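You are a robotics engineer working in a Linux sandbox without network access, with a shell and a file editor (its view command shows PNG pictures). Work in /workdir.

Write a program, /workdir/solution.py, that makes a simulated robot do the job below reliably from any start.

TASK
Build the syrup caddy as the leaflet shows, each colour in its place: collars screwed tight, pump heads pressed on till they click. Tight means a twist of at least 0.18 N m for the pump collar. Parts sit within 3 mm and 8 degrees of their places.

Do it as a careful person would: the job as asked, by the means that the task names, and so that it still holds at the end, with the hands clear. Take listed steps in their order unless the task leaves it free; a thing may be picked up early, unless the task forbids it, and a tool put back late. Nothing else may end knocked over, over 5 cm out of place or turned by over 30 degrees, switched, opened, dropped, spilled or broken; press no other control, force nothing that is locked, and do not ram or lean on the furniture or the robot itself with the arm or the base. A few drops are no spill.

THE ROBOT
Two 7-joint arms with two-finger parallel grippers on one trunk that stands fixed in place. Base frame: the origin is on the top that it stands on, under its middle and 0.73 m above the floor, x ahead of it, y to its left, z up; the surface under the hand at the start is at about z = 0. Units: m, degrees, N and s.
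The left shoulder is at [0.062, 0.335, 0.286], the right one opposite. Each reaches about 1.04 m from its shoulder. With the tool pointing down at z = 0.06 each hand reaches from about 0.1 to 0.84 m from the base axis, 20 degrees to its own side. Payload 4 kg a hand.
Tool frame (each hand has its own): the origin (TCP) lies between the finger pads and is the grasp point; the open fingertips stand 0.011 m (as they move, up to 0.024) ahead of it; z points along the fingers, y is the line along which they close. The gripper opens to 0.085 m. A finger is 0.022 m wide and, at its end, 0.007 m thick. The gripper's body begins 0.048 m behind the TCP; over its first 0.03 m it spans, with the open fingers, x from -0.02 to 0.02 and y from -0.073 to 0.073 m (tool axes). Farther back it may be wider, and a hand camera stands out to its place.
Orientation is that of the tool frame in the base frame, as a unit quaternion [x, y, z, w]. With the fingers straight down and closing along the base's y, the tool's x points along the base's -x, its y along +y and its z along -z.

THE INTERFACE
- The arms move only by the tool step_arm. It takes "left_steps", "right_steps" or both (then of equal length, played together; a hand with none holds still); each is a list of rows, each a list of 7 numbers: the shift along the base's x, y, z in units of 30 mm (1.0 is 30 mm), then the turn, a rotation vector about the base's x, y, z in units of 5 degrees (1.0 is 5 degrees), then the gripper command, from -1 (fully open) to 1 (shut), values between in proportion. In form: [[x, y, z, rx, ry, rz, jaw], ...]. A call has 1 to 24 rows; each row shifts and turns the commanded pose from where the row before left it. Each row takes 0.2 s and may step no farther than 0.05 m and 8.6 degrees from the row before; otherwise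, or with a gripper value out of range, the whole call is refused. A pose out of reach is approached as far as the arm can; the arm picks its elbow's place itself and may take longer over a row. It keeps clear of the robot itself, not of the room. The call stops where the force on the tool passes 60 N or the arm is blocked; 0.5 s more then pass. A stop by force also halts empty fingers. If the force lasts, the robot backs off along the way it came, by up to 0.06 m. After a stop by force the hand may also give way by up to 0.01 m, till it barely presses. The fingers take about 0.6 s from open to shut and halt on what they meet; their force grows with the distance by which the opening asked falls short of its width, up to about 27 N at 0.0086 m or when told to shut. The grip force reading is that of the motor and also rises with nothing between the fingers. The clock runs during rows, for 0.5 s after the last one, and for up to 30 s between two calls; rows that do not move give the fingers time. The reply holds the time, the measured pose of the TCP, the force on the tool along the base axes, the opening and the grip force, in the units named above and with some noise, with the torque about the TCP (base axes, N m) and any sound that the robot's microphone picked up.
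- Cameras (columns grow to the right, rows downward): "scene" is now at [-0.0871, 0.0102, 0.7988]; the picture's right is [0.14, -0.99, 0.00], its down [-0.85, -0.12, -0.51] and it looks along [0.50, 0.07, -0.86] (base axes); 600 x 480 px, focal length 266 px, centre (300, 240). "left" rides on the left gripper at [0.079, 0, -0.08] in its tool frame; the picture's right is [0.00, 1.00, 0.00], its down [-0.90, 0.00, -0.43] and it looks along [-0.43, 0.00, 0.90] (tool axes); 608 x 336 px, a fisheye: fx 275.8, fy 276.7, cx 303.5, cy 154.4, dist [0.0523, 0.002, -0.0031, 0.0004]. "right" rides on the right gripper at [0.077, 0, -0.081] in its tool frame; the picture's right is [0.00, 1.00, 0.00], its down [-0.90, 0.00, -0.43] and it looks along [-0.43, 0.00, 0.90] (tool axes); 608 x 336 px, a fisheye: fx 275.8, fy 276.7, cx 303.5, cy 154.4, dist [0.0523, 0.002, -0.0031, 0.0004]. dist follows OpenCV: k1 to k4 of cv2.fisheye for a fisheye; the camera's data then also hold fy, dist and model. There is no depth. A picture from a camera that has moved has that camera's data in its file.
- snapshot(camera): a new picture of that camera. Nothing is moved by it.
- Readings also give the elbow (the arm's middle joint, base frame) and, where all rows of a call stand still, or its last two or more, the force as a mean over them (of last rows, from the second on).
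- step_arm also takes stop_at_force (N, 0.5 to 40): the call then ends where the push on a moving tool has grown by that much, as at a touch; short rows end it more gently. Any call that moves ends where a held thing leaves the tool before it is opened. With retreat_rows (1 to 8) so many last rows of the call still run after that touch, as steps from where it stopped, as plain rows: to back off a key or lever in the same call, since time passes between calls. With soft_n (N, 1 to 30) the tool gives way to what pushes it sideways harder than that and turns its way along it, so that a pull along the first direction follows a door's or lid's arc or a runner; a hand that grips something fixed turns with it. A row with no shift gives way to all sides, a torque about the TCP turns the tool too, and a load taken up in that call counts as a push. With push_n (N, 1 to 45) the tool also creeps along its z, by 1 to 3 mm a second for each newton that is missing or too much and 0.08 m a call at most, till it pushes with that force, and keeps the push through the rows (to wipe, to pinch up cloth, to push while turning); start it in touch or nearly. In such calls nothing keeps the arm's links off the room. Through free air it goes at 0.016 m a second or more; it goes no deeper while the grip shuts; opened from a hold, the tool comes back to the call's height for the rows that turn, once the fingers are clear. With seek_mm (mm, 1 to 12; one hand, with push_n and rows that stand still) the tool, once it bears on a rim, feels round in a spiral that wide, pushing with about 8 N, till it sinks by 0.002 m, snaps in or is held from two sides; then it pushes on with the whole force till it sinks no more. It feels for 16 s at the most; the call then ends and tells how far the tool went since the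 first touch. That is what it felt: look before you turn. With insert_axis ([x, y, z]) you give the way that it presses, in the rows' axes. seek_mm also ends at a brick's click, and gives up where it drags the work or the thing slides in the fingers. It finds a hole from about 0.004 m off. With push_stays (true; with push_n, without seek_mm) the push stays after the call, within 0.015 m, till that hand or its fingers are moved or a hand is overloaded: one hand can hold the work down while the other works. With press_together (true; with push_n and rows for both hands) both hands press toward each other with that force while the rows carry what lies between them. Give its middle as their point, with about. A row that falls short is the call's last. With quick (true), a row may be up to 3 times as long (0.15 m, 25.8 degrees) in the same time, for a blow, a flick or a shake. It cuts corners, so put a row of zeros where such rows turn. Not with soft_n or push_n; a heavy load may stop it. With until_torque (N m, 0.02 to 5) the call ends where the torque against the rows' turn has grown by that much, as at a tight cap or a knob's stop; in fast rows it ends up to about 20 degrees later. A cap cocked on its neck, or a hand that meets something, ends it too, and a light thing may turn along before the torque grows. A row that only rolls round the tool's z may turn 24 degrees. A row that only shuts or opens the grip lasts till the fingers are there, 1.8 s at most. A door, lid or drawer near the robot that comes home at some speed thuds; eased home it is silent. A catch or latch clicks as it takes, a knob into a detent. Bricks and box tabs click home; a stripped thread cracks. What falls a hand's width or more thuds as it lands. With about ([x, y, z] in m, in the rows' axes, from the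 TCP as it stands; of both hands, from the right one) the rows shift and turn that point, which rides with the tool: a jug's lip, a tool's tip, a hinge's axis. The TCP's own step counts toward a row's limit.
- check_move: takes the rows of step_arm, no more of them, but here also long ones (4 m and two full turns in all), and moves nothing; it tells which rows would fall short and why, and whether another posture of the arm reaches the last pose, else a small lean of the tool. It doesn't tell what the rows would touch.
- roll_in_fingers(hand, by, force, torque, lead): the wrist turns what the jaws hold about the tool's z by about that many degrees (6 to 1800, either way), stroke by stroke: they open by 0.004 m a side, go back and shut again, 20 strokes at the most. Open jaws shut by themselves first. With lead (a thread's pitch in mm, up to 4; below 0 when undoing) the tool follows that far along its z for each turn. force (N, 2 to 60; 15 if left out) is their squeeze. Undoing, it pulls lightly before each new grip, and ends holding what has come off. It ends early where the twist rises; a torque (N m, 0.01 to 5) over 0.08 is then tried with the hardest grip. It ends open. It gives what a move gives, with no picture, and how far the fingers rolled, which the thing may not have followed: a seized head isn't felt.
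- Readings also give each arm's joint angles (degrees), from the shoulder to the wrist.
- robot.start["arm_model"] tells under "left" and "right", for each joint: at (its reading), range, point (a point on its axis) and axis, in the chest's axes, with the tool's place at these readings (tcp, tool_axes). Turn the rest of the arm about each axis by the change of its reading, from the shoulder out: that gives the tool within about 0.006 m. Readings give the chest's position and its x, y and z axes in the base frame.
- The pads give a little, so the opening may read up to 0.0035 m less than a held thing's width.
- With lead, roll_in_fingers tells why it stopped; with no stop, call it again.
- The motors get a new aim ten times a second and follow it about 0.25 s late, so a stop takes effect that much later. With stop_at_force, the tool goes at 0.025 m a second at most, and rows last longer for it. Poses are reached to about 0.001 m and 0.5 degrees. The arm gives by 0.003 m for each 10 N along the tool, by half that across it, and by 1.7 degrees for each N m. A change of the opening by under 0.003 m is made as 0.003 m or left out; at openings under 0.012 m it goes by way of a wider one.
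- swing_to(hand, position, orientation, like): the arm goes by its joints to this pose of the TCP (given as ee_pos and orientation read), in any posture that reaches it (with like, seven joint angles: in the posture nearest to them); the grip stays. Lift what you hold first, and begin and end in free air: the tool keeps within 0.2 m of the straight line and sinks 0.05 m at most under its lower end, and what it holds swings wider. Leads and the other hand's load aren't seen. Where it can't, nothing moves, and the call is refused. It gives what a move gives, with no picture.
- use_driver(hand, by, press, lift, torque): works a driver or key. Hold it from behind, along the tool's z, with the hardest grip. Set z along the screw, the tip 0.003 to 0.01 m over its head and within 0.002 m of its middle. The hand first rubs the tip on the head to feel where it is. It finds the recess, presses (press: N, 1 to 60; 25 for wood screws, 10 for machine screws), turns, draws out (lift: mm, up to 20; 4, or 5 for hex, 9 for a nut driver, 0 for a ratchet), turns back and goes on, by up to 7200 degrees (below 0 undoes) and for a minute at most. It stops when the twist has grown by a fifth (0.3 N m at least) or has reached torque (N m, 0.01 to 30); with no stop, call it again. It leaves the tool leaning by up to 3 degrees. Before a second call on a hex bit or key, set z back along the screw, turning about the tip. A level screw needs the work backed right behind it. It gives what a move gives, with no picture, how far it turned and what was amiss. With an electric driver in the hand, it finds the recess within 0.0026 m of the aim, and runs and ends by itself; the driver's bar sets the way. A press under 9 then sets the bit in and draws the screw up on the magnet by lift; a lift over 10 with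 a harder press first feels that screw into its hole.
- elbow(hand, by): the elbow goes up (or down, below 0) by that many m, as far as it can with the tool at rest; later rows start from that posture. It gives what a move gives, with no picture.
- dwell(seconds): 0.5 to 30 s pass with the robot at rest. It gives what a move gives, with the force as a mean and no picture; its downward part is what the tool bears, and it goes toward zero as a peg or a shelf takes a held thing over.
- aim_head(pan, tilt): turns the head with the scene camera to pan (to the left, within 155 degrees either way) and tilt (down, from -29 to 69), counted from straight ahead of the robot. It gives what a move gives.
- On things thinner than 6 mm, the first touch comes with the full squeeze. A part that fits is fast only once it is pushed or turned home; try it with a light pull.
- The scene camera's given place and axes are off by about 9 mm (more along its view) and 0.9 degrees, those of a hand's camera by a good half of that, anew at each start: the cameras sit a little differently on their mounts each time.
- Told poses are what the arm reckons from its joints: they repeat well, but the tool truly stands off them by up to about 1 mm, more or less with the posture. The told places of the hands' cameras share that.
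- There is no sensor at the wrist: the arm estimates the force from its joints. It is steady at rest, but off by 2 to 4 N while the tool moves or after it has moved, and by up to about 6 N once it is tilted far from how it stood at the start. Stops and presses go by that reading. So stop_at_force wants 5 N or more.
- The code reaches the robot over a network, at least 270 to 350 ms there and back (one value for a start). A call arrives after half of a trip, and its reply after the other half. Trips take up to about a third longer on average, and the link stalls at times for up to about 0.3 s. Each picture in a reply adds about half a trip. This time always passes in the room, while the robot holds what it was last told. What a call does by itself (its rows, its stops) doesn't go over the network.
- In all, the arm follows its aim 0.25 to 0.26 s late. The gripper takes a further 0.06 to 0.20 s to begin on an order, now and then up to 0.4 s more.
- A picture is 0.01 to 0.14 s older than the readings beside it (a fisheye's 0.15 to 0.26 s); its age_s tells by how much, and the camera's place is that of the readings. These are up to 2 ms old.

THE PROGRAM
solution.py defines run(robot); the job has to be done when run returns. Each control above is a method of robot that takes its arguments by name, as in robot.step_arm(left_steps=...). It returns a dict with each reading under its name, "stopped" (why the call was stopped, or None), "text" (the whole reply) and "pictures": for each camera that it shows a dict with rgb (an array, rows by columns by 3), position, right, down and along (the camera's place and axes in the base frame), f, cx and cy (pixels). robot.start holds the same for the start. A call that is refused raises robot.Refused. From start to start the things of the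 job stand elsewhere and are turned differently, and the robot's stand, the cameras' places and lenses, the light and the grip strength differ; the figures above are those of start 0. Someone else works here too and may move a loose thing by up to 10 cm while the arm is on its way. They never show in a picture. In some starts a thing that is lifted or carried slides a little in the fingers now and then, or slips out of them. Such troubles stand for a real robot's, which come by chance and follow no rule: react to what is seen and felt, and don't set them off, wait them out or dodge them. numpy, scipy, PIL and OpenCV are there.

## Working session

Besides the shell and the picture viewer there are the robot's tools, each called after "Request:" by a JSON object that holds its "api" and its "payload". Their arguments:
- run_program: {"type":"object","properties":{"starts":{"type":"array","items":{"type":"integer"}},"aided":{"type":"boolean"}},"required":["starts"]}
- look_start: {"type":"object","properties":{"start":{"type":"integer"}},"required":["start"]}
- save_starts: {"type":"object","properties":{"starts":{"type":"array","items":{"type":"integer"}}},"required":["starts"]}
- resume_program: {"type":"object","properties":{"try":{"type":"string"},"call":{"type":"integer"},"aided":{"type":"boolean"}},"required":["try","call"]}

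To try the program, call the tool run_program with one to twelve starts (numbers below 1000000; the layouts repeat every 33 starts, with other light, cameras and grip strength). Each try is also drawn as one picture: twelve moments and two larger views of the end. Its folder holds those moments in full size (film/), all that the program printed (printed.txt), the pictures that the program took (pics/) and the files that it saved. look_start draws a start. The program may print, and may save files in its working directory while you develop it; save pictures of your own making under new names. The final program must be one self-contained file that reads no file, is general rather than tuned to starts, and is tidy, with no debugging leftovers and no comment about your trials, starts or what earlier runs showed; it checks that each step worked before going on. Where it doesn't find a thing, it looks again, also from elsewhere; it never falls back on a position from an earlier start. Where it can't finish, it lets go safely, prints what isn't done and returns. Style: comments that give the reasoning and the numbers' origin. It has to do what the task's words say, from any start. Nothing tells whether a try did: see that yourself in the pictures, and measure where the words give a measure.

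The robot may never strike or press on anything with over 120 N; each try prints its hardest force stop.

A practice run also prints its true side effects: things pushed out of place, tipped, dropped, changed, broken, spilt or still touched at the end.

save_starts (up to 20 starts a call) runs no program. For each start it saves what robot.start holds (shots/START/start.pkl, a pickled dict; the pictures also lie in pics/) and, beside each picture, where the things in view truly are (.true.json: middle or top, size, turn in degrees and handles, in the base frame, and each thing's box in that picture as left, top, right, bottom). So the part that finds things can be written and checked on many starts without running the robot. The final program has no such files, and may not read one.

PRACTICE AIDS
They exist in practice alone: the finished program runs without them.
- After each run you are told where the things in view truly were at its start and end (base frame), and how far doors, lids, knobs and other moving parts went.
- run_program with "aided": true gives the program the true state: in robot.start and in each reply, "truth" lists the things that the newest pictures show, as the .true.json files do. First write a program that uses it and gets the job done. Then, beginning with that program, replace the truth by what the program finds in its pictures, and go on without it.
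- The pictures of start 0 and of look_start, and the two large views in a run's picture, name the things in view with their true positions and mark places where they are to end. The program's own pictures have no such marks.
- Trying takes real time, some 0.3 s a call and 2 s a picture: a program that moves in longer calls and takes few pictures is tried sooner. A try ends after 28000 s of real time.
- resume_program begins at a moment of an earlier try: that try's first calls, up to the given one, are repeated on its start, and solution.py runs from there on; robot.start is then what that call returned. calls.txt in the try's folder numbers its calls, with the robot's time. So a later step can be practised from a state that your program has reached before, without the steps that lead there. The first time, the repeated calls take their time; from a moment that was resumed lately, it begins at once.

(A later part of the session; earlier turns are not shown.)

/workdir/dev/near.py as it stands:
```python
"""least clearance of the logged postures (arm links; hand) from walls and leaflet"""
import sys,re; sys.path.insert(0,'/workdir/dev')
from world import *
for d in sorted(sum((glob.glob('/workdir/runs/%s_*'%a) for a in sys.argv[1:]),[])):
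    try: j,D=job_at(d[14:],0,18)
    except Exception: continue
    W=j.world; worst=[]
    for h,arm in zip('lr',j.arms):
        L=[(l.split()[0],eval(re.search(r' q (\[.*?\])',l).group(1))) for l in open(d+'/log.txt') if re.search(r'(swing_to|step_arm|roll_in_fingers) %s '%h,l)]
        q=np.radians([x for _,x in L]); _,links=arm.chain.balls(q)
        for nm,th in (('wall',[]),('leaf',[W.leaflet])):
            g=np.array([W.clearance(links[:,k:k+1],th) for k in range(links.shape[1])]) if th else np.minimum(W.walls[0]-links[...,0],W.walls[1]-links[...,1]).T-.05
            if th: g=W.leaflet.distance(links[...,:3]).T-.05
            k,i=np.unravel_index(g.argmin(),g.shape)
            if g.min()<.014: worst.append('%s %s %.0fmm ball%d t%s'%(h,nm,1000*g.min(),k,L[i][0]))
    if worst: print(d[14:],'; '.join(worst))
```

```bash
cd /workdir; grep -c blocked runs/021*/log.txt; grep -E "(to_pick|to_go_on|set_down|recognise|confirm).*" runs/021_start146/log.txt | sed -n 20,42p | cut -c1-170; OMP_NUM_THREADS=1 python3 dev/near.py 021 | tail; cat src/p*.py > solution.py; wc solution.py; grep -nE "truth|pickle|open\(|import " solution.py
```

```text
runs/021_start136/log.txt:0
runs/021_start146/log.txt:0
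 167.9    57 = to_go_on (left) -> (build [386.9 -99.9 13.2|t0.3 y-2.1]) 
 187.6    58 = to_pick (lime bottle) -> (right G(0, 330, 0)) 
 205.6    59 = confirm (lime bottle v27) -> False [258.2 442.7 0.7|t0.0 y59.0] ERR[ 54.2 -15.3   0.7] true t0 y162.0
 223.0    60 = recognise (lime bottle True [0.2582 0.4427 0.0537]) -> 0.5894 [203.7 459.8 1.1|t0.4 y72.2] ERR[-0.3  1.4  1.1] true t0 y162.0
 223.0    68 = to_pick (lime bottle) -> (right G(5, 40, 45)) 
 248.9    70 = confirm (lime bottle v32) -> True [200.7 461.4 0.9|t0.1 y71.6] ERR[-3.4  3.5  0.9] true t0 y162.0
 261.0    80 = to_go_on (right) -> (stage [230.0 0.0 0.0|t0.0 y120.0]) 
 261.0    80 > set_down (right [230.0 0.0 0.0|t0.0 y120.0])
 291.2    83 = to_pick (lime bottle) -> (right G(0, 0, 0)) 
 303.0    84 = confirm (lime bottle v37) -> True [231.3 0.2 1.0|t0.3 y120.6] ERR[-1.7 -0.   1. ] true t0 y-150.0
 314.3    84 = to_go_on (right) -> (build [393.5 75.4 12.8|t0.3 y88.0]) 
 333.1    99 = to_pick (mango bottle) -> (left G(2, 40, 0)) 
 361.9   101 = confirm (mango bottle v42) -> True [157.5 349.9 1.0|t0.3 y15.2] ERR[-1.5 -0.4  1. ] true t0 y-75.0
 373.9   114 = to_go_on (left) -> (stage [230.0 80.0 0.0|t0.0 y30.0]) 
 373.9   114 > set_down (left [230.0 80.0 0.0|t0.0 y30.0])
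 405.1   118 = to_pick (mango bottle) -> (right G(0, 0, 0)) 
 422.2   119 = confirm (mango bottle v47) -> True [227.7 79.8 0.5|t0.2 y29.4] ERR[-1.4 -1.1  0.5] true t0 y-61.0
 433.3   119 = to_go_on (right) -> (build [388.8 -13.4 13.0|t0.3 y-2.1]) 
 451.7   122 = to_pick (white pump) -> (right G(0, 0, 0)) 
 461.4   123 = confirm (white pump v52) -> True [303.0 -214.1 9.4|t0.3 y-1.0] ERR[-1.2  0.6  0.4] true t0 y-90.0
 470.6   126 = to_go_on (right) -> (build [386.0 -100.6 23.2|t0.3 y-16.9]) 
 496.5   128 = to_pick (white pump) -> (right G(0, 0, 0)) 
 505.2   129 = confirm (white pump v57) -> True [474.3 -213.6 9.6|t0.3 y-3.3] ERR[-1.   1.2  0.6] true t0 y-90.0
  2267  15997 125979 solution.py
8:import contextlib
9:import functools
10:import itertools
11:from dataclasses import dataclass, field
13:import cv2
14:import numpy as np
15:from scipy import ndimage
16:from scipy.optimize import least_squares
17:from scipy.spatial.transform import Rotation
```

Request:
{"api": "run_program", "payload": {"starts": [155,156,157,158,159,160,161,162,163,164,165,166]}}

```text
start 155: the program ran to its end; ended at 1323 s after 423 calls; force stops 0; side effects: none; picture: runs/022_start155/film.png
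truly, at the start (base frame, m): syrup caddy middle [0.38, 0.0, 0.023], turned -90.0 degrees; lime pump bottle middle [0.49, 0.122, 0.053], turned -129.0 degrees; syrup pump middle [0.303, -0.23, 0.078], turned -87.0 degrees; lime name plate middle [0.396, -0.345, 0.027], turned -87.0 degrees; mango pump bottle middle [0.162, 0.344, 0.053], turned -39.0 degrees; syrup pump middle [0.389, -0.226, 0.078], turned -87.0 degrees; mango name plate middle [0.482, -0.34, 0.027], turned -87.0 degrees; ginger pump bottle middle [0.374, 0.204, 0.062], turned -50.0 degrees; syrup pump middle [0.475, -0.221, 0.078], turned -87.0 degrees; ginger name plate middle [0.31, -0.349, 0.027], turned -87.0 degrees; pump collar middle [0.253, 0.011, 0.011], turned -35.0 degrees; pump head middle [0.306, -0.284, 0.021], turned 84.0 degrees; pump collar middle [0.248, 0.451, 0.011], turned 3.0 degrees; pump head middle [0.216, -0.155, 0.012], turned 144.0 degrees; pump collar middle [0.498, -0.072, 0.011], turned -118.0 degrees; pump head middle [0.391, -0.283, 0.021], turned -87.0 degrees
truly, at the end (base frame, m): syrup caddy middle [0.38, 0.0, 0.023], turned -90.0 degrees; lime pump bottle middle [0.397, 0.087, 0.066], turned -90.0 degrees; syrup pump middle [0.396, -0.088, 0.092], turned -59.0 degrees; lime name plate middle [0.34, 0.088, 0.031], turned 90.0 degrees; mango pump bottle middle [0.397, -0.001, 0.066], turned 0.0 degrees; syrup pump middle [0.396, 0.088, 0.092], turned -26.0 degrees; mango name plate middle [0.34, 0.0, 0.031], turned 90.0 degrees; ginger pump bottle middle [0.396, -0.088, 0.066], turned -90.0 degrees; syrup pump middle [0.397, 0.0, 0.092], turned -27.0 degrees; ginger name plate middle [0.34, -0.088, 0.031], turned 89.0 degrees; pump collar middle [0.396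, -0.088, 0.116], turned -13.0 degrees; pump head middle [0.383, 0.088, 0.162], turned -89.0 degrees; pump collar middle [0.397, 0.087, 0.116], turned -11.0 degrees; pump head middle [0.384, -0.001, 0.162], turned -89.0 degrees; pump collar middle [0.397, -0.001, 0.116], turned 2.0 degrees; pump head middle [0.383, -0.088, 0.162], turned -89.0 degrees
The caddy is built.

start 156: the program ran to its end; ended at 1536 s after 499 calls; force stops 0; side effects: none; picture: runs/022_start156/film.png
truly, at the start (base frame, m): syrup caddy middle [0.33, -0.05, 0.023], turned -90.0 degrees; lime pump bottle middle [0.507, 0.243, 0.053], turned -127.0 degrees; syrup pump middle [0.254, -0.265, 0.078], turned -90.0 degrees; lime name plate middle [0.34, -0.384, 0.027], turned -90.0 degrees; mango pump bottle middle [0.446, 0.028, 0.053], turned 177.0 degrees; syrup pump middle [0.34, -0.265, 0.078], turned -90.0 degrees; mango name plate middle [0.426, -0.384, 0.027], turned -90.0 degrees; ginger pump bottle middle [0.148, 0.262, 0.057], turned 49.0 degrees; syrup pump middle [0.426, -0.265, 0.078], turned -90.0 degrees; ginger name plate middle [0.254, -0.384, 0.027], turned -90.0 degrees; pump collar middle [0.171, 0.154, 0.015], turned 173.0 degrees; pump head middle [0.097, -0.22, 0.012], turned 156.0 degrees; pump collar middle [0.307, 0.397, 0.011], turned 163.0 degrees; pump head middle [0.537, -0.36, 0.012], turned 85.0 degrees; pump collar middle [0.303, 0.131, 0.015], turned 46.0 degrees; pump head middle [0.339, -0.322, 0.021], turned -90.0 degrees
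truly, at the end (base frame, m): syrup caddy middle [0.33, -0.05, 0.023], turned -90.0 degrees; lime pump bottle middle [0.347, 0.038, 0.066], turned 180.0 degrees; syrup pump middle [0.346, -0.137, 0.092], turned -41.0 degrees; lime name plate middle [0.29, 0.038, 0.031], turned 89.0 degrees; mango pump bottle middle [0.347, -0.049, 0.066], turned 90.0 degrees; syrup pump middle [0.346, -0.05, 0.092], turned -61.0 degrees; mango name plate middle [0.29, -0.049, 0.031], turned 89.0 degrees; ginger pump bottle middle [0.346, -0.138, 0.066], turned 90.0 degrees; syrup pump middle [0.347, 0.038, 0.092], turned -98.0 degrees; ginger name plate middle [0.29, -0.137, 0.031], turned -90.0 degrees; pump collar middle [0.347, 0.038, 0.116], turned 157.0 degrees; pump head middle [0.334, 0.037, 0.162], turned -88.0 degrees; pump collar middle [0.347, -0.049, 0.116], turned 164.0 degrees; pump head middle [0.333, -0.05, 0.162], turned -89.0 degrees; pump collar middle [0.346, -0.138, 0.116], turned -15.0 degrees; pump head middle [0.333, -0.137, 0.162], turned -91.0 degrees
Trying again: no way was found to get the ginger plate to its place.
Trying again: no way was found to get the ginger plate to its place.
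The caddy is built.

start 157: the program ran to its end; ended at 1406 s after 448 calls; force stops 0; side effects: none; picture: runs/022_start157/film.png
truly, at the start (base frame, m): syrup caddy middle [0.378, -0.001, 0.023], turned -92.0 degrees; lime pump bottle middle [0.489, 0.124, 0.053], turned -153.0 degrees; syrup pump middle [0.287, -0.2, 0.078], turned -90.0 degrees; lime name plate middle [0.373, -0.319, 0.027], turned -90.0 degrees; mango pump bottle middle [0.556, 0.433, 0.026], turned -149.0 degrees; syrup pump middle [0.373, -0.2, 0.078], turned -90.0 degrees; mango name plate middle [0.459, -0.32, 0.027], turned -90.0 degrees; ginger pump bottle middle [0.426, 0.437, 0.053], turned -179.0 degrees; syrup pump middle [0.459, -0.201, 0.078], turned -90.0 degrees; ginger name plate middle [0.287, -0.319, 0.027], turned -90.0 degrees; pump collar middle [0.256, 0.045, 0.011], turned 170.0 degrees; pump head middle [0.565, -0.273, 0.012], turned -10.0 degrees; pump collar middle [0.439, 0.325, 0.02], turned 122.0 degrees; pump head middle [0.424, -0.398, 0.012], turned 101.0 degrees; pump collar middle [0.322, 0.453, 0.011], turned -144.0 degrees; pump head middle [0.372, -0.257, 0.021], turned -90.0 degrees
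truly, at the end (base frame, m): syrup caddy middle [0.378, -0.001, 0.023], turned -92.0 degrees; lime pump bottle middle [0.398, 0.087, 0.066], turned 178.0 degrees; syrup pump middle [0.392, -0.088, 0.092], turned -58.0 degrees; lime name plate middle [0.342, 0.088, 0.031], turned 88.0 degrees; mango pump bottle middle [0.395, -0.001, 0.066], turned 88.0 degrees; syrup pump middle [0.395, -0.001, 0.092], turned -78.0 degrees; mango name plate middle [0.339, 0.0, 0.031], turned 89.0 degrees; ginger pump bottle middle [0.392, -0.089, 0.066], turned 88.0 degrees; syrup pump middle [0.398, 0.087, 0.092], turned -89.0 degrees; ginger name plate middle [0.336, -0.087, 0.031], turned 88.0 degrees; pump collar middle [0.392, -0.089, 0.116], turned -173.0 degrees; pump head middle [0.385, 0.087, 0.162], turned -91.0 degrees; pump collar middle [0.395, -0.001, 0.116], turned 90.0 degrees; pump head middle [0.382, -0.001, 0.162], turned -91.0 degrees; pump collar middle [0.398, 0.087, 0.116], turned -165.0 degrees; pump head middle [0.379, -0.088, 0.162], turned -94.0 degrees
Trying again: the white pump slipped out of the fingers.
The caddy is built.

start 158: the program ran to its end; ended at 676 s after 241 calls; force stops 0; side effects: none; picture: runs/022_start158/film.png
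truly, at the start (base frame, m): syrup caddy middle [0.327, 0.036, 0.023], turned -92.0 degrees; lime pump bottle middle [0.396, 0.34, 0.062], turned -172.0 degrees; syrup pump middle [0.251, -0.169, 0.078], turned -90.0 degrees; lime name plate middle [0.336, -0.289, 0.027], turned -90.0 degrees; mango pump bottle middle [0.532, 0.409, 0.026], turned 89.0 degrees; syrup pump middle [0.337, -0.17, 0.078], turned -90.0 degrees; mango name plate middle [0.422, -0.29, 0.027], turned -90.0 degrees; ginger pump bottle middle [0.402, 0.49, 0.053], turned 168.0 degrees; syrup pump middle [0.423, -0.171, 0.078], turned -90.0 degrees; ginger name plate middle [0.25, -0.288, 0.027], turned -90.0 degrees; pump collar middle [0.14, 0.037, 0.011], turned -159.0 degrees; pump head middle [0.557, -0.293, 0.012], turned -150.0 degrees; pump collar middle [0.509, 0.348, 0.011], turned 91.0 degrees; pump head middle [0.443, -0.084, 0.012], turned 163.0 degrees; pump collar middle [0.429, 0.095, 0.011], turned 141.0 degrees; pump head middle [0.336, -0.227, 0.021], turned -90.0 degrees
truly, at the end (base frame, m): syrup caddy middle [0.327, 0.036, 0.023], turned -92.0 degrees; lime pump bottle middle [0.347, 0.123, 0.066], turned 178.0 degrees; syrup pump middle [0.342, 0.037, 0.092], turned -33.0 degrees; lime name plate middle [0.336, -0.289, 0.027], turned -90.0 degrees; mango pump bottle middle [0.343, 0.036, 0.066], turned -92.0 degrees; syrup pump middle [0.361, -0.172, 0.019], turned -176.0 degrees; mango name plate middle [0.422, -0.29, 0.027], turned -90.0 degrees; ginger pump bottle middle [0.339, -0.052, 0.066], turned 88.0 degrees; syrup pump middle [0.346, 0.123, 0.092], turned -77.0 degrees; ginger name plate middle [0.25, -0.288, 0.027], turned -90.0 degrees; pump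 collar middle [0.14, 0.037, 0.011], turned -159.0 degrees; pump head middle [0.557, -0.293, 0.012], turned -150.0 degrees; pump collar middle [0.509, 0.348, 0.011], turned 91.0 degrees; pump head middle [0.443, -0.084, 0.012], turned 163.0 degrees; pump collar middle [0.429, 0.095, 0.011], turned 141.0 degrees; pump head middle [0.334, -0.227, 0.021], turned -92.0 degrees
Trying again: the white pump slipped out of the fingers.
Trying again: no way was found to get the white pump to its place.
Trying again: no way was found to get the white pump to its place.
Trying again: the fingers didn't close on the white pump as they should.
Trying again: no way was found to get the white pump to its place.
Trying again: no way was found to get the white pump to its place.
Trying again: no way was found to get the white pump to its place.
Trying again: no way was found to get the white pump to its place.
Trying again: no way was found to get the white pump to its place.
Trying again: no way was found to get the white pump to its place.
Stopped: the white pump couldn't be built in. Not done: pump (ginger), collar (lime), collar (mango), collar (ginger), head (lime), head (mango), head (ginger), plate (lime), plate (mango), plate (ginger)

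start 159: the program ran to its end; ended at 1429 s after 469 calls; force stops 0; side effects: none; picture: runs/022_start159/film.png
truly, at the start (base frame, m): syrup caddy middle [0.391, 0.007, 0.023], turned -116.0 degrees; lime pump bottle middle [0.468, 0.244, 0.062], turned 81.0 degrees; syrup pump middle [0.27, -0.204, 0.078], turned -91.0 degrees; lime name plate middle [0.355, -0.324, 0.027], turned -91.0 degrees; mango pump bottle middle [0.188, 0.333, 0.053], turned -6.0 degrees; syrup pump middle [0.356, -0.205, 0.078], turned -91.0 degrees; mango name plate middle [0.441, -0.325, 0.027], turned -91.0 degrees; ginger pump bottle middle [0.174, 0.429, 0.053], turned 52.0 degrees; syrup pump middle [0.442, -0.206, 0.078], turned -91.0 degrees; ginger name plate middle [0.269, -0.323, 0.027], turned -91.0 degrees; pump collar middle [0.202, -0.061, 0.011], turned -100.0 degrees; pump head middle [0.603, -0.342, 0.012], turned -179.0 degrees; pump collar middle [0.536, 0.247, 0.016], turned -176.0 degrees; pump head middle [0.294, -0.419, 0.012], turned 99.0 degrees; pump collar middle [0.503, 0.373, 0.02], turned -87.0 degrees; pump head middle [0.354, -0.262, 0.021], turned -91.0 degrees
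truly, at the end (base frame, m): syrup caddy middle [0.391, 0.007, 0.023], turned -116.0 degrees; lime pump bottle middle [0.444, 0.079, 0.066], turned 64.0 degrees; syrup pump middle [0.445, 0.079, 0.092], turned -37.0 degrees; lime name plate middle [0.393, 0.103, 0.031], turned 64.0 degrees; mango pump bottle middle [0.406, 0.0, 0.066], turned -26.0 degrees; syrup pump middle [0.405, 0.0, 0.092], turned -86.0 degrees; mango name plate middle [0.355, 0.024, 0.031], turned 64.0 degrees; ginger pump bottle middle [0.367, -0.08, 0.066], turned 64.0 degrees; syrup pump middle [0.367, -0.08, 0.092], turned -90.0 degrees; ginger name plate middle [0.317, -0.055, 0.031], turned 64.0 degrees; pump collar middle [0.367, -0.08, 0.116], turned -124.0 degrees; pump head middle [0.433, 0.084, 0.162], turned -116.0 degrees; pump collar middle [0.444, 0.079, 0.116], turned -156.0 degrees; pump head middle [0.394, 0.006, 0.162], turned -118.0 degrees; pump collar middle [0.406, 0.0, 0.116], turned -161.0 degrees; pump head middle [0.355, -0.074, 0.162], turned -117.0 degrees
The caddy is built.

start 160: the program ran to its end; ended at 1340 s after 421 calls; force stops 0; side effects: none; picture: runs/022_start160/film.png
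truly, at the start (base frame, m): syrup caddy middle [0.372, 0.058, 0.023], turned -95.0 degrees; lime pump bottle middle [0.189, 0.373, 0.053], turned -165.0 degrees; syrup pump middle [0.304, -0.165, 0.078], turned -90.0 degrees; lime name plate middle [0.39, -0.284, 0.027], turned -90.0 degrees; mango pump bottle middle [0.498, 0.138, 0.053], turned -80.0 degrees; syrup pump middle [0.39, -0.165, 0.078], turned -90.0 degrees; mango name plate middle [0.476, -0.284, 0.027], turned -90.0 degrees; ginger pump bottle middle [0.277, 0.48, 0.053], turned 156.0 degrees; syrup pump middle [0.476, -0.165, 0.078], turned -90.0 degrees; ginger name plate middle [0.304, -0.284, 0.027], turned -90.0 degrees; pump collar middle [0.265, 0.083, 0.011], turned 160.0 degrees; pump head middle [0.417, -0.386, 0.012], turned 72.0 degrees; pump collar middle [0.484, 0.275, 0.02], turned 25.0 degrees; pump head middle [0.11, -0.174, 0.012], turned -95.0 degrees; pump collar middle [0.5, 0.355, 0.02], turned -112.0 degrees; pump head middle [0.389, -0.222, 0.021], turned -90.0 degrees
truly, at the end (base frame, m): syrup caddy middle [0.372, 0.058, 0.023], turned -96.0 degrees; lime pump bottle middle [0.397, 0.144, 0.066], turned 174.0 degrees; syrup pump middle [0.388, 0.056, 0.092], turned -111.0 degrees; lime name plate middle [0.341, 0.15, 0.031], turned 84.0 degrees; mango pump bottle middle [0.388, 0.056, 0.066], turned -6.0 degrees; syrup pump middle [0.379, -0.031, 0.092], turned -56.0 degrees; mango name plate middle [0.332, 0.063, 0.031], turned 84.0 degrees; ginger pump bottle middle [0.379, -0.031, 0.066], turned -96.0 degrees; syrup pump middle [0.397, 0.144, 0.092], turned -37.0 degrees; ginger name plate middle [0.323, -0.025, 0.031], turned 84.0 degrees; pump collar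 middle [0.379, -0.031, 0.116], turned -168.0 degrees; pump head middle [0.384, 0.145, 0.162], turned -94.0 degrees; pump collar middle [0.388, 0.056, 0.116], turned -29.0 degrees; pump head middle [0.375, 0.058, 0.162], turned -96.0 degrees; pump collar middle [0.397, 0.144, 0.116], turned 172.0 degrees; pump head middle [0.366, -0.03, 0.162], turned -96.0 degrees
The caddy is built.

start 161: the program ran to its end; ended at 864 s after 317 calls; force stops 0; side effects: none; picture: runs/022_start161/film.png
truly, at the start (base frame, m): syrup caddy middle [0.393, 0.042, 0.023], turned -91.0 degrees; lime pump bottle middle [0.44, 0.329, 0.062], turned 144.0 degrees; syrup pump middle [0.295, -0.16, 0.078], turned -98.0 degrees; lime name plate middle [0.362, -0.291, 0.027], turned -98.0 degrees; mango pump bottle middle [0.431, 0.186, 0.053], turned -179.0 degrees; syrup pump middle [0.38, -0.173, 0.078], turned -98.0 degrees; mango name plate middle [0.447, -0.303, 0.027], turned -98.0 degrees; ginger pump bottle middle [0.315, 0.492, 0.053], turned -77.0 degrees; syrup pump middle [0.465, -0.186, 0.078], turned -98.0 degrees; ginger name plate middle [0.277, -0.278, 0.027], turned -98.0 degrees; pump collar middle [0.272, 0.309, 0.02], turned -174.0 degrees; pump head middle [0.631, -0.206, 0.012], turned 66.0 degrees; pump collar middle [0.513, 0.37, 0.02], turned -167.0 degrees; pump head middle [0.245, -0.223, 0.021], turned -168.0 degrees; pump collar middle [0.213, 0.418, 0.011], turned -63.0 degrees; pump head middle [0.37, -0.229, 0.021], turned -98.0 degrees
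truly, at the end (base frame, m): syrup caddy middle [0.391, 0.038, 0.023], turned -90.0 degrees; lime pump bottle middle [0.407, 0.146, 0.07], turned 0.0 degrees; syrup pump middle [0.295, -0.16, 0.078], turned -98.0 degrees; lime name plate middle [0.362, -0.291, 0.027], turned -98.0 degrees; mango pump bottle middle [0.407, 0.039, 0.066], turned 180.0 degrees; syrup pump middle [0.38, -0.173, 0.078], turned -98.0 degrees; mango name plate middle [0.447, -0.303, 0.027], turned -98.0 degrees; ginger pump bottle middle [0.406, -0.05, 0.066], turned 180.0 degrees; syrup pump middle [0.465, -0.186, 0.078], turned -98.0 degrees; ginger name plate middle [0.277, -0.278, 0.027], turned -98.0 degrees; pump collar middle [0.272, 0.325, 0.02], turned -171.0 degrees; pump head middle [0.631, -0.206, 0.012], turned 66.0 degrees; pump collar middle [0.51, 0.396, 0.02], turned -165.0 degrees; pump head middle [0.245, -0.223, 0.021], turned -168.0 degrees; pump collar middle [0.213, 0.418, 0.011], turned -63.0 degrees; pump head middle [0.37, -0.229, 0.021], turned -98.0 degrees
Trying again: the lime bottle doesn't go in.
Trying again: the left hand was stopped: stopped in row 14 (left hand): the force on the tool changed by as much as was asked; the commanded pose now lies on the row's line, as far along as the tool got.
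Trying again: the left hand was stopped: stopped in row 3 (left hand): the force on the tool changed by as much as was asked; the commanded pose now lies on the row's line, as far along as the tool got.
Trying again: the left hand was stopped: stopped in row 2 (left hand): the force on the tool changed by as much as was asked; the commanded pose now lies on the row's line, as far along as the tool got.
Trying again: the left hand was stopped: stopped in row 2 (left hand): the force on the tool changed by as much as was asked; the commanded pose now lies on the row's line, as far along as the tool got.
Trying again: the left hand was stopped: stopped in row 2 (left hand): the force on the tool changed by as much as was asked; the commanded pose now lies on the row's line, as far along as the tool got.
Trying again: the left hand was stopped: stopped in row 2 (left hand): the force on the tool changed by as much as was asked; the commanded pose now lies on the row's line, as far along as the tool got.
Trying again: the left hand was stopped: stopped in row 17 (left hand): the force on the tool changed by as much as was asked; the commanded pose now lies on the row's line, as far along as the tool got.
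Trying again: the left hand was stopped: stopped in row 3 (left hand): the force on the tool changed by as much as was asked; the commanded pose now lies on the row's line, as far along as the tool got.
Trying again: the left hand was stopped: stopped in row 3 (left hand): the force on the tool changed by as much as was asked; the commanded pose now lies on the row's line, as far along as the tool got.
Trying again: the caddy isn't where it was.
Stopped: the mango bottle couldn't be built in. Not done: bottle (mango), pump (lime), pump (mango), pump (ginger), collar (lime), collar (mango), collar (ginger), head (lime), head (mango), head (ginger), plate (lime), plate (mango), plate (ginger)

start 162: the program ran to its end; ended at 1374 s after 449 calls; force stops 0; side effects: none; picture: runs/022_start162/film.png
truly, at the start (base frame, m): syrup caddy middle [0.34, -0.027, 0.023], turned -102.0 degrees; lime pump bottle middle [0.426, 0.211, 0.062], turned -22.0 degrees; syrup pump middle [0.257, -0.249, 0.078], turned -90.0 degrees; lime name plate middle [0.344, -0.367, 0.027], turned -90.0 degrees; mango pump bottle middle [0.625, 0.238, 0.053], turned 109.0 degrees; syrup pump middle [0.343, -0.248, 0.078], turned -90.0 degrees; mango name plate middle [0.43, -0.366, 0.027], turned -90.0 degrees; ginger pump bottle middle [0.192, 0.399, 0.053], turned -172.0 degrees; syrup pump middle [0.429, -0.247, 0.078], turned -90.0 degrees; ginger name plate middle [0.258, -0.368, 0.027], turned -90.0 degrees; pump collar middle [0.177, 0.215, 0.011], turned -148.0 degrees; pump head middle [0.502, -0.303, 0.01], turned 76.0 degrees; pump collar middle [0.299, 0.206, 0.02], turned -69.0 degrees; pump head middle [0.148, -0.41, 0.012], turned -62.0 degrees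; pump collar middle [0.51, 0.327, 0.011], turned -103.0 degrees; pump head middle [0.342, -0.305, 0.021], turned -90.0 degrees
truly, at the end (base frame, m): syrup caddy middle [0.34, -0.027, 0.023], turned -102.0 degrees; lime pump bottle middle [0.374, 0.055, 0.066], turned -102.0 degrees; syrup pump middle [0.356, -0.03, 0.092], turned -91.0 degrees; lime name plate middle [0.319, 0.067, 0.031], turned 78.0 degrees; mango pump bottle middle [0.356, -0.031, 0.066], turned 168.0 degrees; syrup pump middle [0.338, -0.116, 0.092], turned -85.0 degrees; mango name plate middle [0.301, -0.018, 0.031], turned 78.0 degrees; ginger pump bottle middle [0.338, -0.116, 0.066], turned -102.0 degrees; syrup pump middle [0.375, 0.055, 0.092], turned -15.0 degrees; ginger name plate middle [0.282, -0.105, 0.031], turned 78.0 degrees; pump collar middle [0.374, 0.055, 0.116], turned 161.0 degrees; pump head middle [0.362, 0.058, 0.162], turned -102.0 degrees; pump collar middle [0.338, -0.116, 0.116], turned -27.0 degrees; pump head middle [0.343, -0.028, 0.162], turned -102.0 degrees; pump collar middle [0.356, -0.031, 0.116], turned -177.0 degrees; pump head middle [0.325, -0.113, 0.162], turned -103.0 degrees
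The caddy is built.

start 163: the program ran to its end; ended at 1347 s after 432 calls; force stops 0; side effects: none; picture: runs/022_start163/film.png
truly, at the start (base frame, m): syrup caddy middle [0.38, 0.0, 0.023], turned -90.0 degrees; lime pump bottle middle [0.192, 0.291, 0.053], turned -60.0 degrees; syrup pump middle [0.296, -0.199, 0.078], turned -91.0 degrees; lime name plate middle [0.381, -0.319, 0.027], turned -91.0 degrees; mango pump bottle middle [0.564, 0.298, 0.053], turned -24.0 degrees; syrup pump middle [0.382, -0.2, 0.078], turned -91.0 degrees; mango name plate middle [0.467, -0.32, 0.027], turned -91.0 degrees; ginger pump bottle middle [0.425, 0.439, 0.053], turned 144.0 degrees; syrup pump middle [0.468, -0.201, 0.078], turned -91.0 degrees; ginger name plate middle [0.295, -0.318, 0.027], turned -91.0 degrees; pump collar middle [0.335, 0.177, 0.016], turned 109.0 degrees; pump head middle [0.45, -0.412, 0.012], turned 29.0 degrees; pump collar middle [0.488, 0.083, 0.011], turned 18.0 degrees; pump head middle [0.23, -0.404, 0.012], turned -60.0 degrees; pump collar middle [0.284, 0.401, 0.016], turned 75.0 degrees; pump head middle [0.38, -0.257, 0.021], turned -91.0 degrees
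truly, at the end (base frame, m): syrup caddy middle [0.38, 0.0, 0.023], turned -90.0 degrees; lime pump bottle middle [0.396, 0.088, 0.066], turned -90.0 degrees; syrup pump middle [0.396, -0.089, 0.092], turned -47.0 degrees; lime name plate middle [0.34, 0.088, 0.031], turned 90.0 degrees; mango pump bottle middle [0.396, -0.001, 0.066], turned -90.0 degrees; syrup pump middle [0.396, -0.001, 0.092], turned -47.0 degrees; mango name plate middle [0.34, 0.0, 0.031], turned 90.0 degrees; ginger pump bottle middle [0.396, -0.089, 0.066], turned 90.0 degrees; syrup pump middle [0.396, 0.088, 0.092], turned -45.0 degrees; ginger name plate middle [0.34, -0.088, 0.031], turned 90.0 degrees; pump collar middle [0.396, -0.089, 0.116], turned 119.0 degrees; pump head middle [0.383, 0.088, 0.162], turned -90.0 degrees; pump collar middle [0.396, -0.001, 0.116], turned 4.0 degrees; pump head middle [0.383, 0.0, 0.162], turned -92.0 degrees; pump collar middle [0.396, 0.088, 0.116], turned 48.0 degrees; pump head middle [0.383, -0.089, 0.162], turned -91.0 degrees
The caddy is built.

start 164: the program ran to its end; ended at 1519 s after 487 calls; force stops 0; side effects: none; picture: runs/022_start164/film.png
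truly, at the start (base frame, m): syrup caddy middle [0.392, 0.007, 0.023], turned -89.0 degrees; lime pump bottle middle [0.475, 0.348, 0.062], turned -109.0 degrees; syrup pump middle [0.304, -0.215, 0.078], turned -90.0 degrees; lime name plate middle [0.39, -0.334, 0.027], turned -90.0 degrees; mango pump bottle middle [0.65, 0.313, 0.053], turned -7.0 degrees; syrup pump middle [0.39, -0.215, 0.078], turned -90.0 degrees; mango name plate middle [0.476, -0.334, 0.027], turned -90.0 degrees; ginger pump bottle middle [0.16, 0.325, 0.053], turned 78.0 degrees; syrup pump middle [0.476, -0.215, 0.078], turned -90.0 degrees; ginger name plate middle [0.304, -0.334, 0.027], turned -90.0 degrees; pump collar middle [0.299, 0.197, 0.02], turned 47.0 degrees; pump head middle [0.608, -0.294, 0.012], turned 51.0 degrees; pump collar middle [0.223, 0.45, 0.011], turned -155.0 degrees; pump head middle [0.197, -0.182, 0.012], turned 121.0 degrees; pump collar middle [0.389, 0.401, 0.016], turned -17.0 degrees; pump head middle [0.389, -0.272, 0.021], turned -90.0 degrees
truly, at the end (base frame, m): syrup caddy middle [0.392, 0.007, 0.023], turned -89.0 degrees; lime pump bottle middle [0.407, 0.096, 0.066], turned -179.0 degrees; lime name plate middle [0.35, 0.095, 0.031], turned 91.0 degrees; mango pump bottle middle [0.408, 0.007, 0.066], turned 1.0 degrees; syrup pump middle [0.406, 0.095, 0.092], turned -89.0 degrees; mango name plate middle [0.351, 0.007, 0.031], turned 91.0 degrees; ginger pump bottle middle [0.409, -0.08, 0.066], turned 91.0 degrees; syrup pump middle [0.408, 0.007, 0.092], turned -46.0 degrees; ginger name plate middle [0.353, -0.081, 0.031], turned 90.0 degrees; pump collar middle [0.409, -0.08, 0.116], turned 3.0 degrees; pump head middle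 [0.393, 0.096, 0.162], turned -90.0 degrees; pump collar middle [0.408, 0.007, 0.116], turned -146.0 degrees; pump head middle [0.395, 0.006, 0.162], turned -89.0 degrees; pump collar middle [0.407, 0.096, 0.116], turned -59.0 degrees; pump head middle [0.396, -0.081, 0.162], turned -89.0 degrees
Trying again: the lime head slipped out of the fingers.
Trying again: no way was found to get the lime head to its place.
Trying again: no way was found to get the lime head to its place.
The caddy is built.

start 165: the program ran to its end; ended at 1276 s after 422 calls; force stops 0; side effects: none; picture: runs/022_start165/film.png
truly, at the start (base frame, m): syrup caddy middle [0.337, 0.064, 0.023], turned -99.0 degrees; lime pump bottle middle [0.422, 0.333, 0.062], turned 111.0 degrees; syrup pump middle [0.255, -0.149, 0.078], turned -88.0 degrees; lime name plate middle [0.346, -0.265, 0.027], turned -88.0 degrees; mango pump bottle middle [0.35, 0.461, 0.062], turned 137.0 degrees; syrup pump middle [0.341, -0.146, 0.078], turned -88.0 degrees; mango name plate middle [0.432, -0.262, 0.027], turned -88.0 degrees; ginger pump bottle middle [0.333, 0.299, 0.062], turned -53.0 degrees; syrup pump middle [0.427, -0.143, 0.078], turned -88.0 degrees; ginger name plate middle [0.26, -0.268, 0.027], turned -88.0 degrees; pump collar middle [0.184, 0.306, 0.02], turned 113.0 degrees; pump head middle [0.486, -0.367, 0.012], turned -99.0 degrees; pump collar middle [0.454, -0.008, 0.011], turned -146.0 degrees; pump head middle [0.276, -0.359, 0.012], turned 76.0 degrees; pump collar middle [0.453, 0.127, 0.011], turned -112.0 degrees; pump head middle [0.343, -0.203, 0.021], turned -88.0 degrees
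truly, at the end (base frame, m): syrup caddy middle [0.337, 0.064, 0.023], turned -99.0 degrees; lime pump bottle middle [0.367, 0.148, 0.066], turned 81.0 degrees; syrup pump middle [0.34, -0.027, 0.092], turned -95.0 degrees; lime name plate middle [0.311, 0.156, 0.031], turned 81.0 degrees; mango pump bottle middle [0.353, 0.061, 0.066], turned 81.0 degrees; syrup pump middle [0.354, 0.06, 0.092], turned -53.0 degrees; mango name plate middle [0.297, 0.07, 0.031], turned 82.0 degrees; ginger pump bottle middle [0.34, -0.026, 0.066], turned -99.0 degrees; syrup pump middle [0.367, 0.149, 0.092], turned -83.0 degrees; ginger name plate middle [0.285, -0.017, 0.031], turned 81.0 degrees; pump collar middle [0.367, 0.148, 0.116], turned 43.0 degrees; pump head middle [0.354, 0.151, 0.162], turned -98.0 degrees; pump collar middle [0.353, 0.061, 0.116], turned -177.0 degrees; pump head middle [0.341, 0.062, 0.162], turned -99.0 degrees; pump collar middle [0.34, -0.026, 0.116], turned -119.0 degrees; pump head middle [0.328, -0.024, 0.162], turned -100.0 degrees
The caddy is built.

start 166: the program ran to its end; ended at 1524 s after 487 calls; force stops 0; side effects: none; picture: runs/022_start166/film.png
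truly, at the start (base frame, m): syrup caddy middle [0.38, -0.05, 0.023], turned -90.0 degrees; lime pump bottle middle [0.487, 0.086, 0.053], turned -148.0 degrees; syrup pump middle [0.289, -0.261, 0.078], turned -92.0 degrees; lime name plate middle [0.37, -0.383, 0.027], turned -92.0 degrees; mango pump bottle middle [0.558, 0.357, 0.026], turned 96.0 degrees; syrup pump middle [0.375, -0.265, 0.078], turned -92.0 degrees; mango name plate middle [0.456, -0.386, 0.027], turned -92.0 degrees; ginger pump bottle middle [0.168, 0.224, 0.026], turned 101.0 degrees; syrup pump middle [0.461, -0.268, 0.078], turned -92.0 degrees; ginger name plate middle [0.284, -0.38, 0.027], turned -92.0 degrees; pump collar middle [0.219, 0.023, 0.011], turned 45.0 degrees; pump head middle [0.498, -0.09, 0.012], turned 153.0 degrees; pump collar middle [0.355, 0.144, 0.016], turned -32.0 degrees; pump head middle [0.612, -0.308, 0.012], turned 13.0 degrees; pump collar middle [0.431, 0.309, 0.02], turned -174.0 degrees; pump head middle [0.372, -0.321, 0.021], turned -92.0 degrees
truly, at the end (base frame, m): syrup caddy middle [0.38, -0.05, 0.023], turned -90.0 degrees; lime pump bottle middle [0.396, 0.038, 0.066], turned -180.0 degrees; syrup pump middle [0.396, -0.138, 0.092], turned -109.0 degrees; lime name plate middle [0.34, 0.038, 0.031], turned 90.0 degrees; mango pump bottle middle [0.396, -0.05, 0.066], turned 0.0 degrees; syrup pump middle [0.396, 0.038, 0.092], turned -90.0 degrees; mango name plate middle [0.34, -0.05, 0.031], turned 90.0 degrees; ginger pump bottle middle [0.396, -0.138, 0.066], turned 0.0 degrees; syrup pump middle [0.397, -0.05, 0.092], turned -81.0 degrees; ginger name plate middle [0.34, -0.138, 0.031], turned 90.0 degrees; pump collar middle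 [0.396, -0.05, 0.116], turned -57.0 degrees; pump head middle [0.383, 0.038, 0.162], turned -90.0 degrees; pump collar middle [0.396, -0.138, 0.116], turned -32.0 degrees; pump head middle [0.384, -0.05, 0.162], turned -87.0 degrees; pump collar middle [0.396, 0.038, 0.116], turned 124.0 degrees; pump head middle [0.383, -0.138, 0.162], turned -90.0 degrees
The caddy is built.
```

```bash
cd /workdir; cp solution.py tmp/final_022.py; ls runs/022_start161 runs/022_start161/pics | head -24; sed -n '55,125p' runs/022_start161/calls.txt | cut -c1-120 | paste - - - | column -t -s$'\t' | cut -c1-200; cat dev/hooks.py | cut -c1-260
```

```text
runs/022_start161:
calls.txt
film
film.png
pics
printed.txt
solution.py

runs/022_start161/pics:
000_left.json
000_left.png
000_right.json
000_right.png
000_scene.json
000_scene.png
004_left.json
004_left.png
007_left.json
007_left.png
009_left.json
009_left.png
011_left.json
011_left.png
015_left.json


# ---- development hooks (not part of the final program) ----
import builtins, pickle, time, traceback, sys, os
cv2.setNumThreads(1)
_log = open('log.txt', 'w'); _J = []; _truths = []; _truth = {}
def log(*a): builtins.print('%6.1f %5.0f' % (_J[0].arms[0].readings['time'] if _J else 0, time.process_time()), *a, file=_log, flush=True)
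def print(*a): log('PRINT', *a); builtins.print(*[str(x)[:90] for x in a])
def P(T): return '[%.1f %.1f %.1f|t%.1f y%.1f]' % (*(T[:3, 3] * 1000), tilt_of(T), yaw_of(T))
def _f(x):
    if isinstance(x, np.ndarray): return P(x) if x.shape == (4, 4) else str(np.round(x, 4)) if x.size < 8 else '<arr>'
    if isinstance(x, dict): return ' | '.join(l for l in x.get('text', '').split('\n') if not l.startswith(('left_', 'right_', 'time', 'chest', 'head pan')))[:330]
    if isinstance(x, Arm): return x.name
    if isinstance(x, Thing): return str(x)
    if isinstance(x, View): return 'v%d' % x.number
    if isinstance(x, Grasp): return 'G%s' % (x.style,)
    if isinstance(x, (tuple, list)): return '(' + ' '.join(_f(y) for y in x[:6]) + ')'
    if isinstance(x, float): return '%.4g' % x
    return str(x)
def _wrap(cls, name, after=None, enter=False):
    old = getattr(cls, name)
    def new(self, *a, **k):
        if enter: log('>', name, _f(a))
        try: r = old(self, *a, **k)
        except Trouble as e: log('!', name, _f(a), e); raise
        if not enter or after: log('=', name, _f(a), '->', _f(r), after(self, r, *a) if after else '')
        return r
    setattr(cls, name, new)
_NAMES = {'bottle': 'bottle', 'pump': 'syrup pump', 'collar': 'collar', 'head': 'pump head', 'plate': 'name plate', 'caddy': 'caddy'}
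def _err(t):
    c = [x for x in _truth.get('t') or [] if _NAMES[t.kind] in x['name'] and (t.kind not in ('bottle', 'plate') or t.colour in x['name'])]
    if t.pose is None: return 'none'
    if not c: return P(t.pose)
    m = carry(t.pose, np.array([.013, 0, .0115])) if t.kind == 'head' else t.centre
    x = min(c, key=lambda x: norm(m - x['centre']))
    return '%s ERR%s true t%s y%s' % (P(t.pose), ((m - x['centre']) * 1000).round(1), x['tilt'], x['yaw'])
_call = Arm.call; _n = [0]
def call(self, control, **k):
    try: return _call(self, control, **k)
    finally:
        r = self.readings; h = self.name; _n[0] += 1
        log('  ', _n[0], control, h[0], {a: (len(b) if 'steps' in a else b) for a, b in k.items() if a not in ('hand', 'position', 'orientation', 'like')}, P(self.tool), 'F', r[h + '_contact_force'], 'w', r[h + '_grip_width'],
            'q', np.round(r[h + '_joint angles']).astype(int).tolist(), r.get('stopped') or '', *[(a, r.pop(a)) for a in ('heard', 'fingers rolled', 'strokes') if a in r])
Arm.call = call
class _Spy:
    def __init__(s, r): s._r = r
    def __getattr__(s, a): return getattr(s._r, a)
    def snapshot(s, **k):
        r = s._r.snapshot(**k); _n[0] += 1; t = r.get('truth'); _truth['t'] = t['things'] if isinstance(t, dict) else t; _truths.append(_truth['t']); return r
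_fit = fit
def fit(thing, pose, views, *a, **k):
    r = _fit(thing, pose, views, *a, **k)
    if len(views) == 1 and not _quiet and sys._getframe(1).f_code.co_name in ('confirm', 'measure_held', 'measure_seat', 'check', 'tighten', 'review'): _note('fit', thing, views[0], pose, r, a[1:])
    return r
def _note(w, thing, v, pose, r, a): log('    ' + w, thing, _f(v), P(pose), '->', P(r[0]), 'share %.2f' % r[1]); _fits.append((v.number, thing.kind, thing.colour, pose, r[0], r[1], a))
_search = search; _quiet = []
def search(thing, pose, view, *a):
    _quiet.append(1); r = _search(thing, pose, view, *a); _quiet.pop()
    if len(a) < 4: _note('search', thing, view, pose, r, a[1:])
    return r
_fits = []
_wrap(Job, 'recognise', lambda s, r, t, *_: _err(t)); _wrap(Job, 'confirm', lambda s, r, t, v: _err(t))
_wrap(Job, 'measure_held', lambda s, r, a: _err(a.held) + ' inhand ' + P(inverse(a.grasp))); _wrap(Job, 'measure_seat', lambda s, r, p, v: 'caddy ' + _err(s.world.caddy))
_wrap(Job, 'lower', lambda s, r, a, p, *_: 'high %.1f' % ((a.held.pose - p)[2, 3] * 1000)); _wrap(Arm, 'feel_in', lambda s, r, *_: ''); _wrap(Planner, 'to_pick'); _wrap(Planner, 'to_go_on'); _wrap(Job, 'check', lambda s, r, p, v: _err(p))
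for _m in ('find', 'look_at', 'survey', 'build_in', 'set_down', 'hand_over', 'tighten', 'insert', 'press_head', 'get_rid', 'review', 'aim_spout'): _wrap(Job, _m, enter=True)
_init = Job.__init__
def init(self, robot): _init(self, robot); _J.append(self)
Job.__init__ = init
_cks = []
def _state(j):
    w = j.world
    T = [(t.kind, t.colour, t.pose, None if t.kind in SHAPES else [p.__dict__ for p in t.shape], t.seat, t.built, t.fast, t.sure, t.since, j.parts.index(t) if t in j.parts else -1) for t in w.things]
    return dict(call=_n[0], time=j.arms[0].readings['time'], things=T, walls=w.walls, order=w.order, n=len(w.views), jaws=[a.jaw for a in j.arms],
                readings={k: v for k, v in j.arms[0].readings.items() if k not in ('pictures', 'truth')})
_bi = Job.build_in
def build_in(self, part):
    if all(a.held is None for a in self.arms): _cks.append(_state(self)); log('CK', len(_cks) - 1, 'call', _n[0])
    return _bi(self, part)
Job.build_in = build_in
def restore(j, D, k):
    c = D['cks'][k]; w = j.world; w.things[:] = []; parts = {}
    for kind, colour, pose, shape, seat, built, fast, sure, since, i in c['things']:
        if shape:
            prisms = [Prism.__new__(Prism) for _ in shape]
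            for p, d in zip(prisms, shape): p.__dict__ = d
        t = Thing(kind, colour, pose, prisms if shape else None, seat, built, fast, sure, since); w.things.append(t)
        if i >= 0: parts[i] = t
        if kind in ('caddy', 'leaflet'): setattr(w, kind, t)
    j.parts = [parts[i] for i in sorted(parts)]; w.walls, w.order, w.floor, w.bumps = c['walls'], c['order'], D['floor'], D['bumps']
    j.arms[0].readings.update(c['readings']); _n[0] = c['call']
    for a, jaw, d in zip(j.arms, c['jaws'], (D['views'][0], D['views'][len(SURVEY)])): a.jaw, a.camera.mount, a.camera.white = jaw, d['mount'], d['white']
    for i, d in enumerate(D['views'][:c['n']]):
        v = View.__new__(View); v.__dict__.update({k: d[k] for k in ('rgb', 'tool', 'opening', 'focal', 'middle', 'series', 'told')}, number=i, _clear=None, _masks={})
        v.camera = j.arms[not np.array_equal(d['mount'], j.arms[0].camera.mount)].camera; w.views.append(v); _truths.append(D['truths'][i])
RESUME = None
def dump():
    w = _J[0].world
    V = [dict(rgb=v.rgb, tool=v.tool, opening=v.opening, focal=v.focal, middle=v.middle, series=v.series, told=v.told, mount=v.camera.mount, white=v.camera.white) for v in w.views]
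    pickle.dump(dict(views=V, fits=_fits, truths=_truths, things=[(t.kind, t.colour, t.pose) for t in w.things], walls=w.walls, floor=w.floor, bumps=w.bumps, cks=_cks), open('dump.pkl', 'wb'))
_run = run
def run(robot):
    spy = _Spy(robot)
    if RESUME:
        D = pickle.load(open('/workdir/runs/%s/dump.pkl' % RESUME[0], 'rb')); spy.start = D['cks'][RESUME[1]]['readings']
        Job.learn_room = lambda j: restore(j, D, RESUME[1])
    try: _run(spy)
    except Exception: log(traceback.format_exc()); builtins.print('CRASH', traceback.format_exc()[-300:])
    finally: log('end'); dump()
_wrap(Job, 'sticks')bash: column: command not found
```

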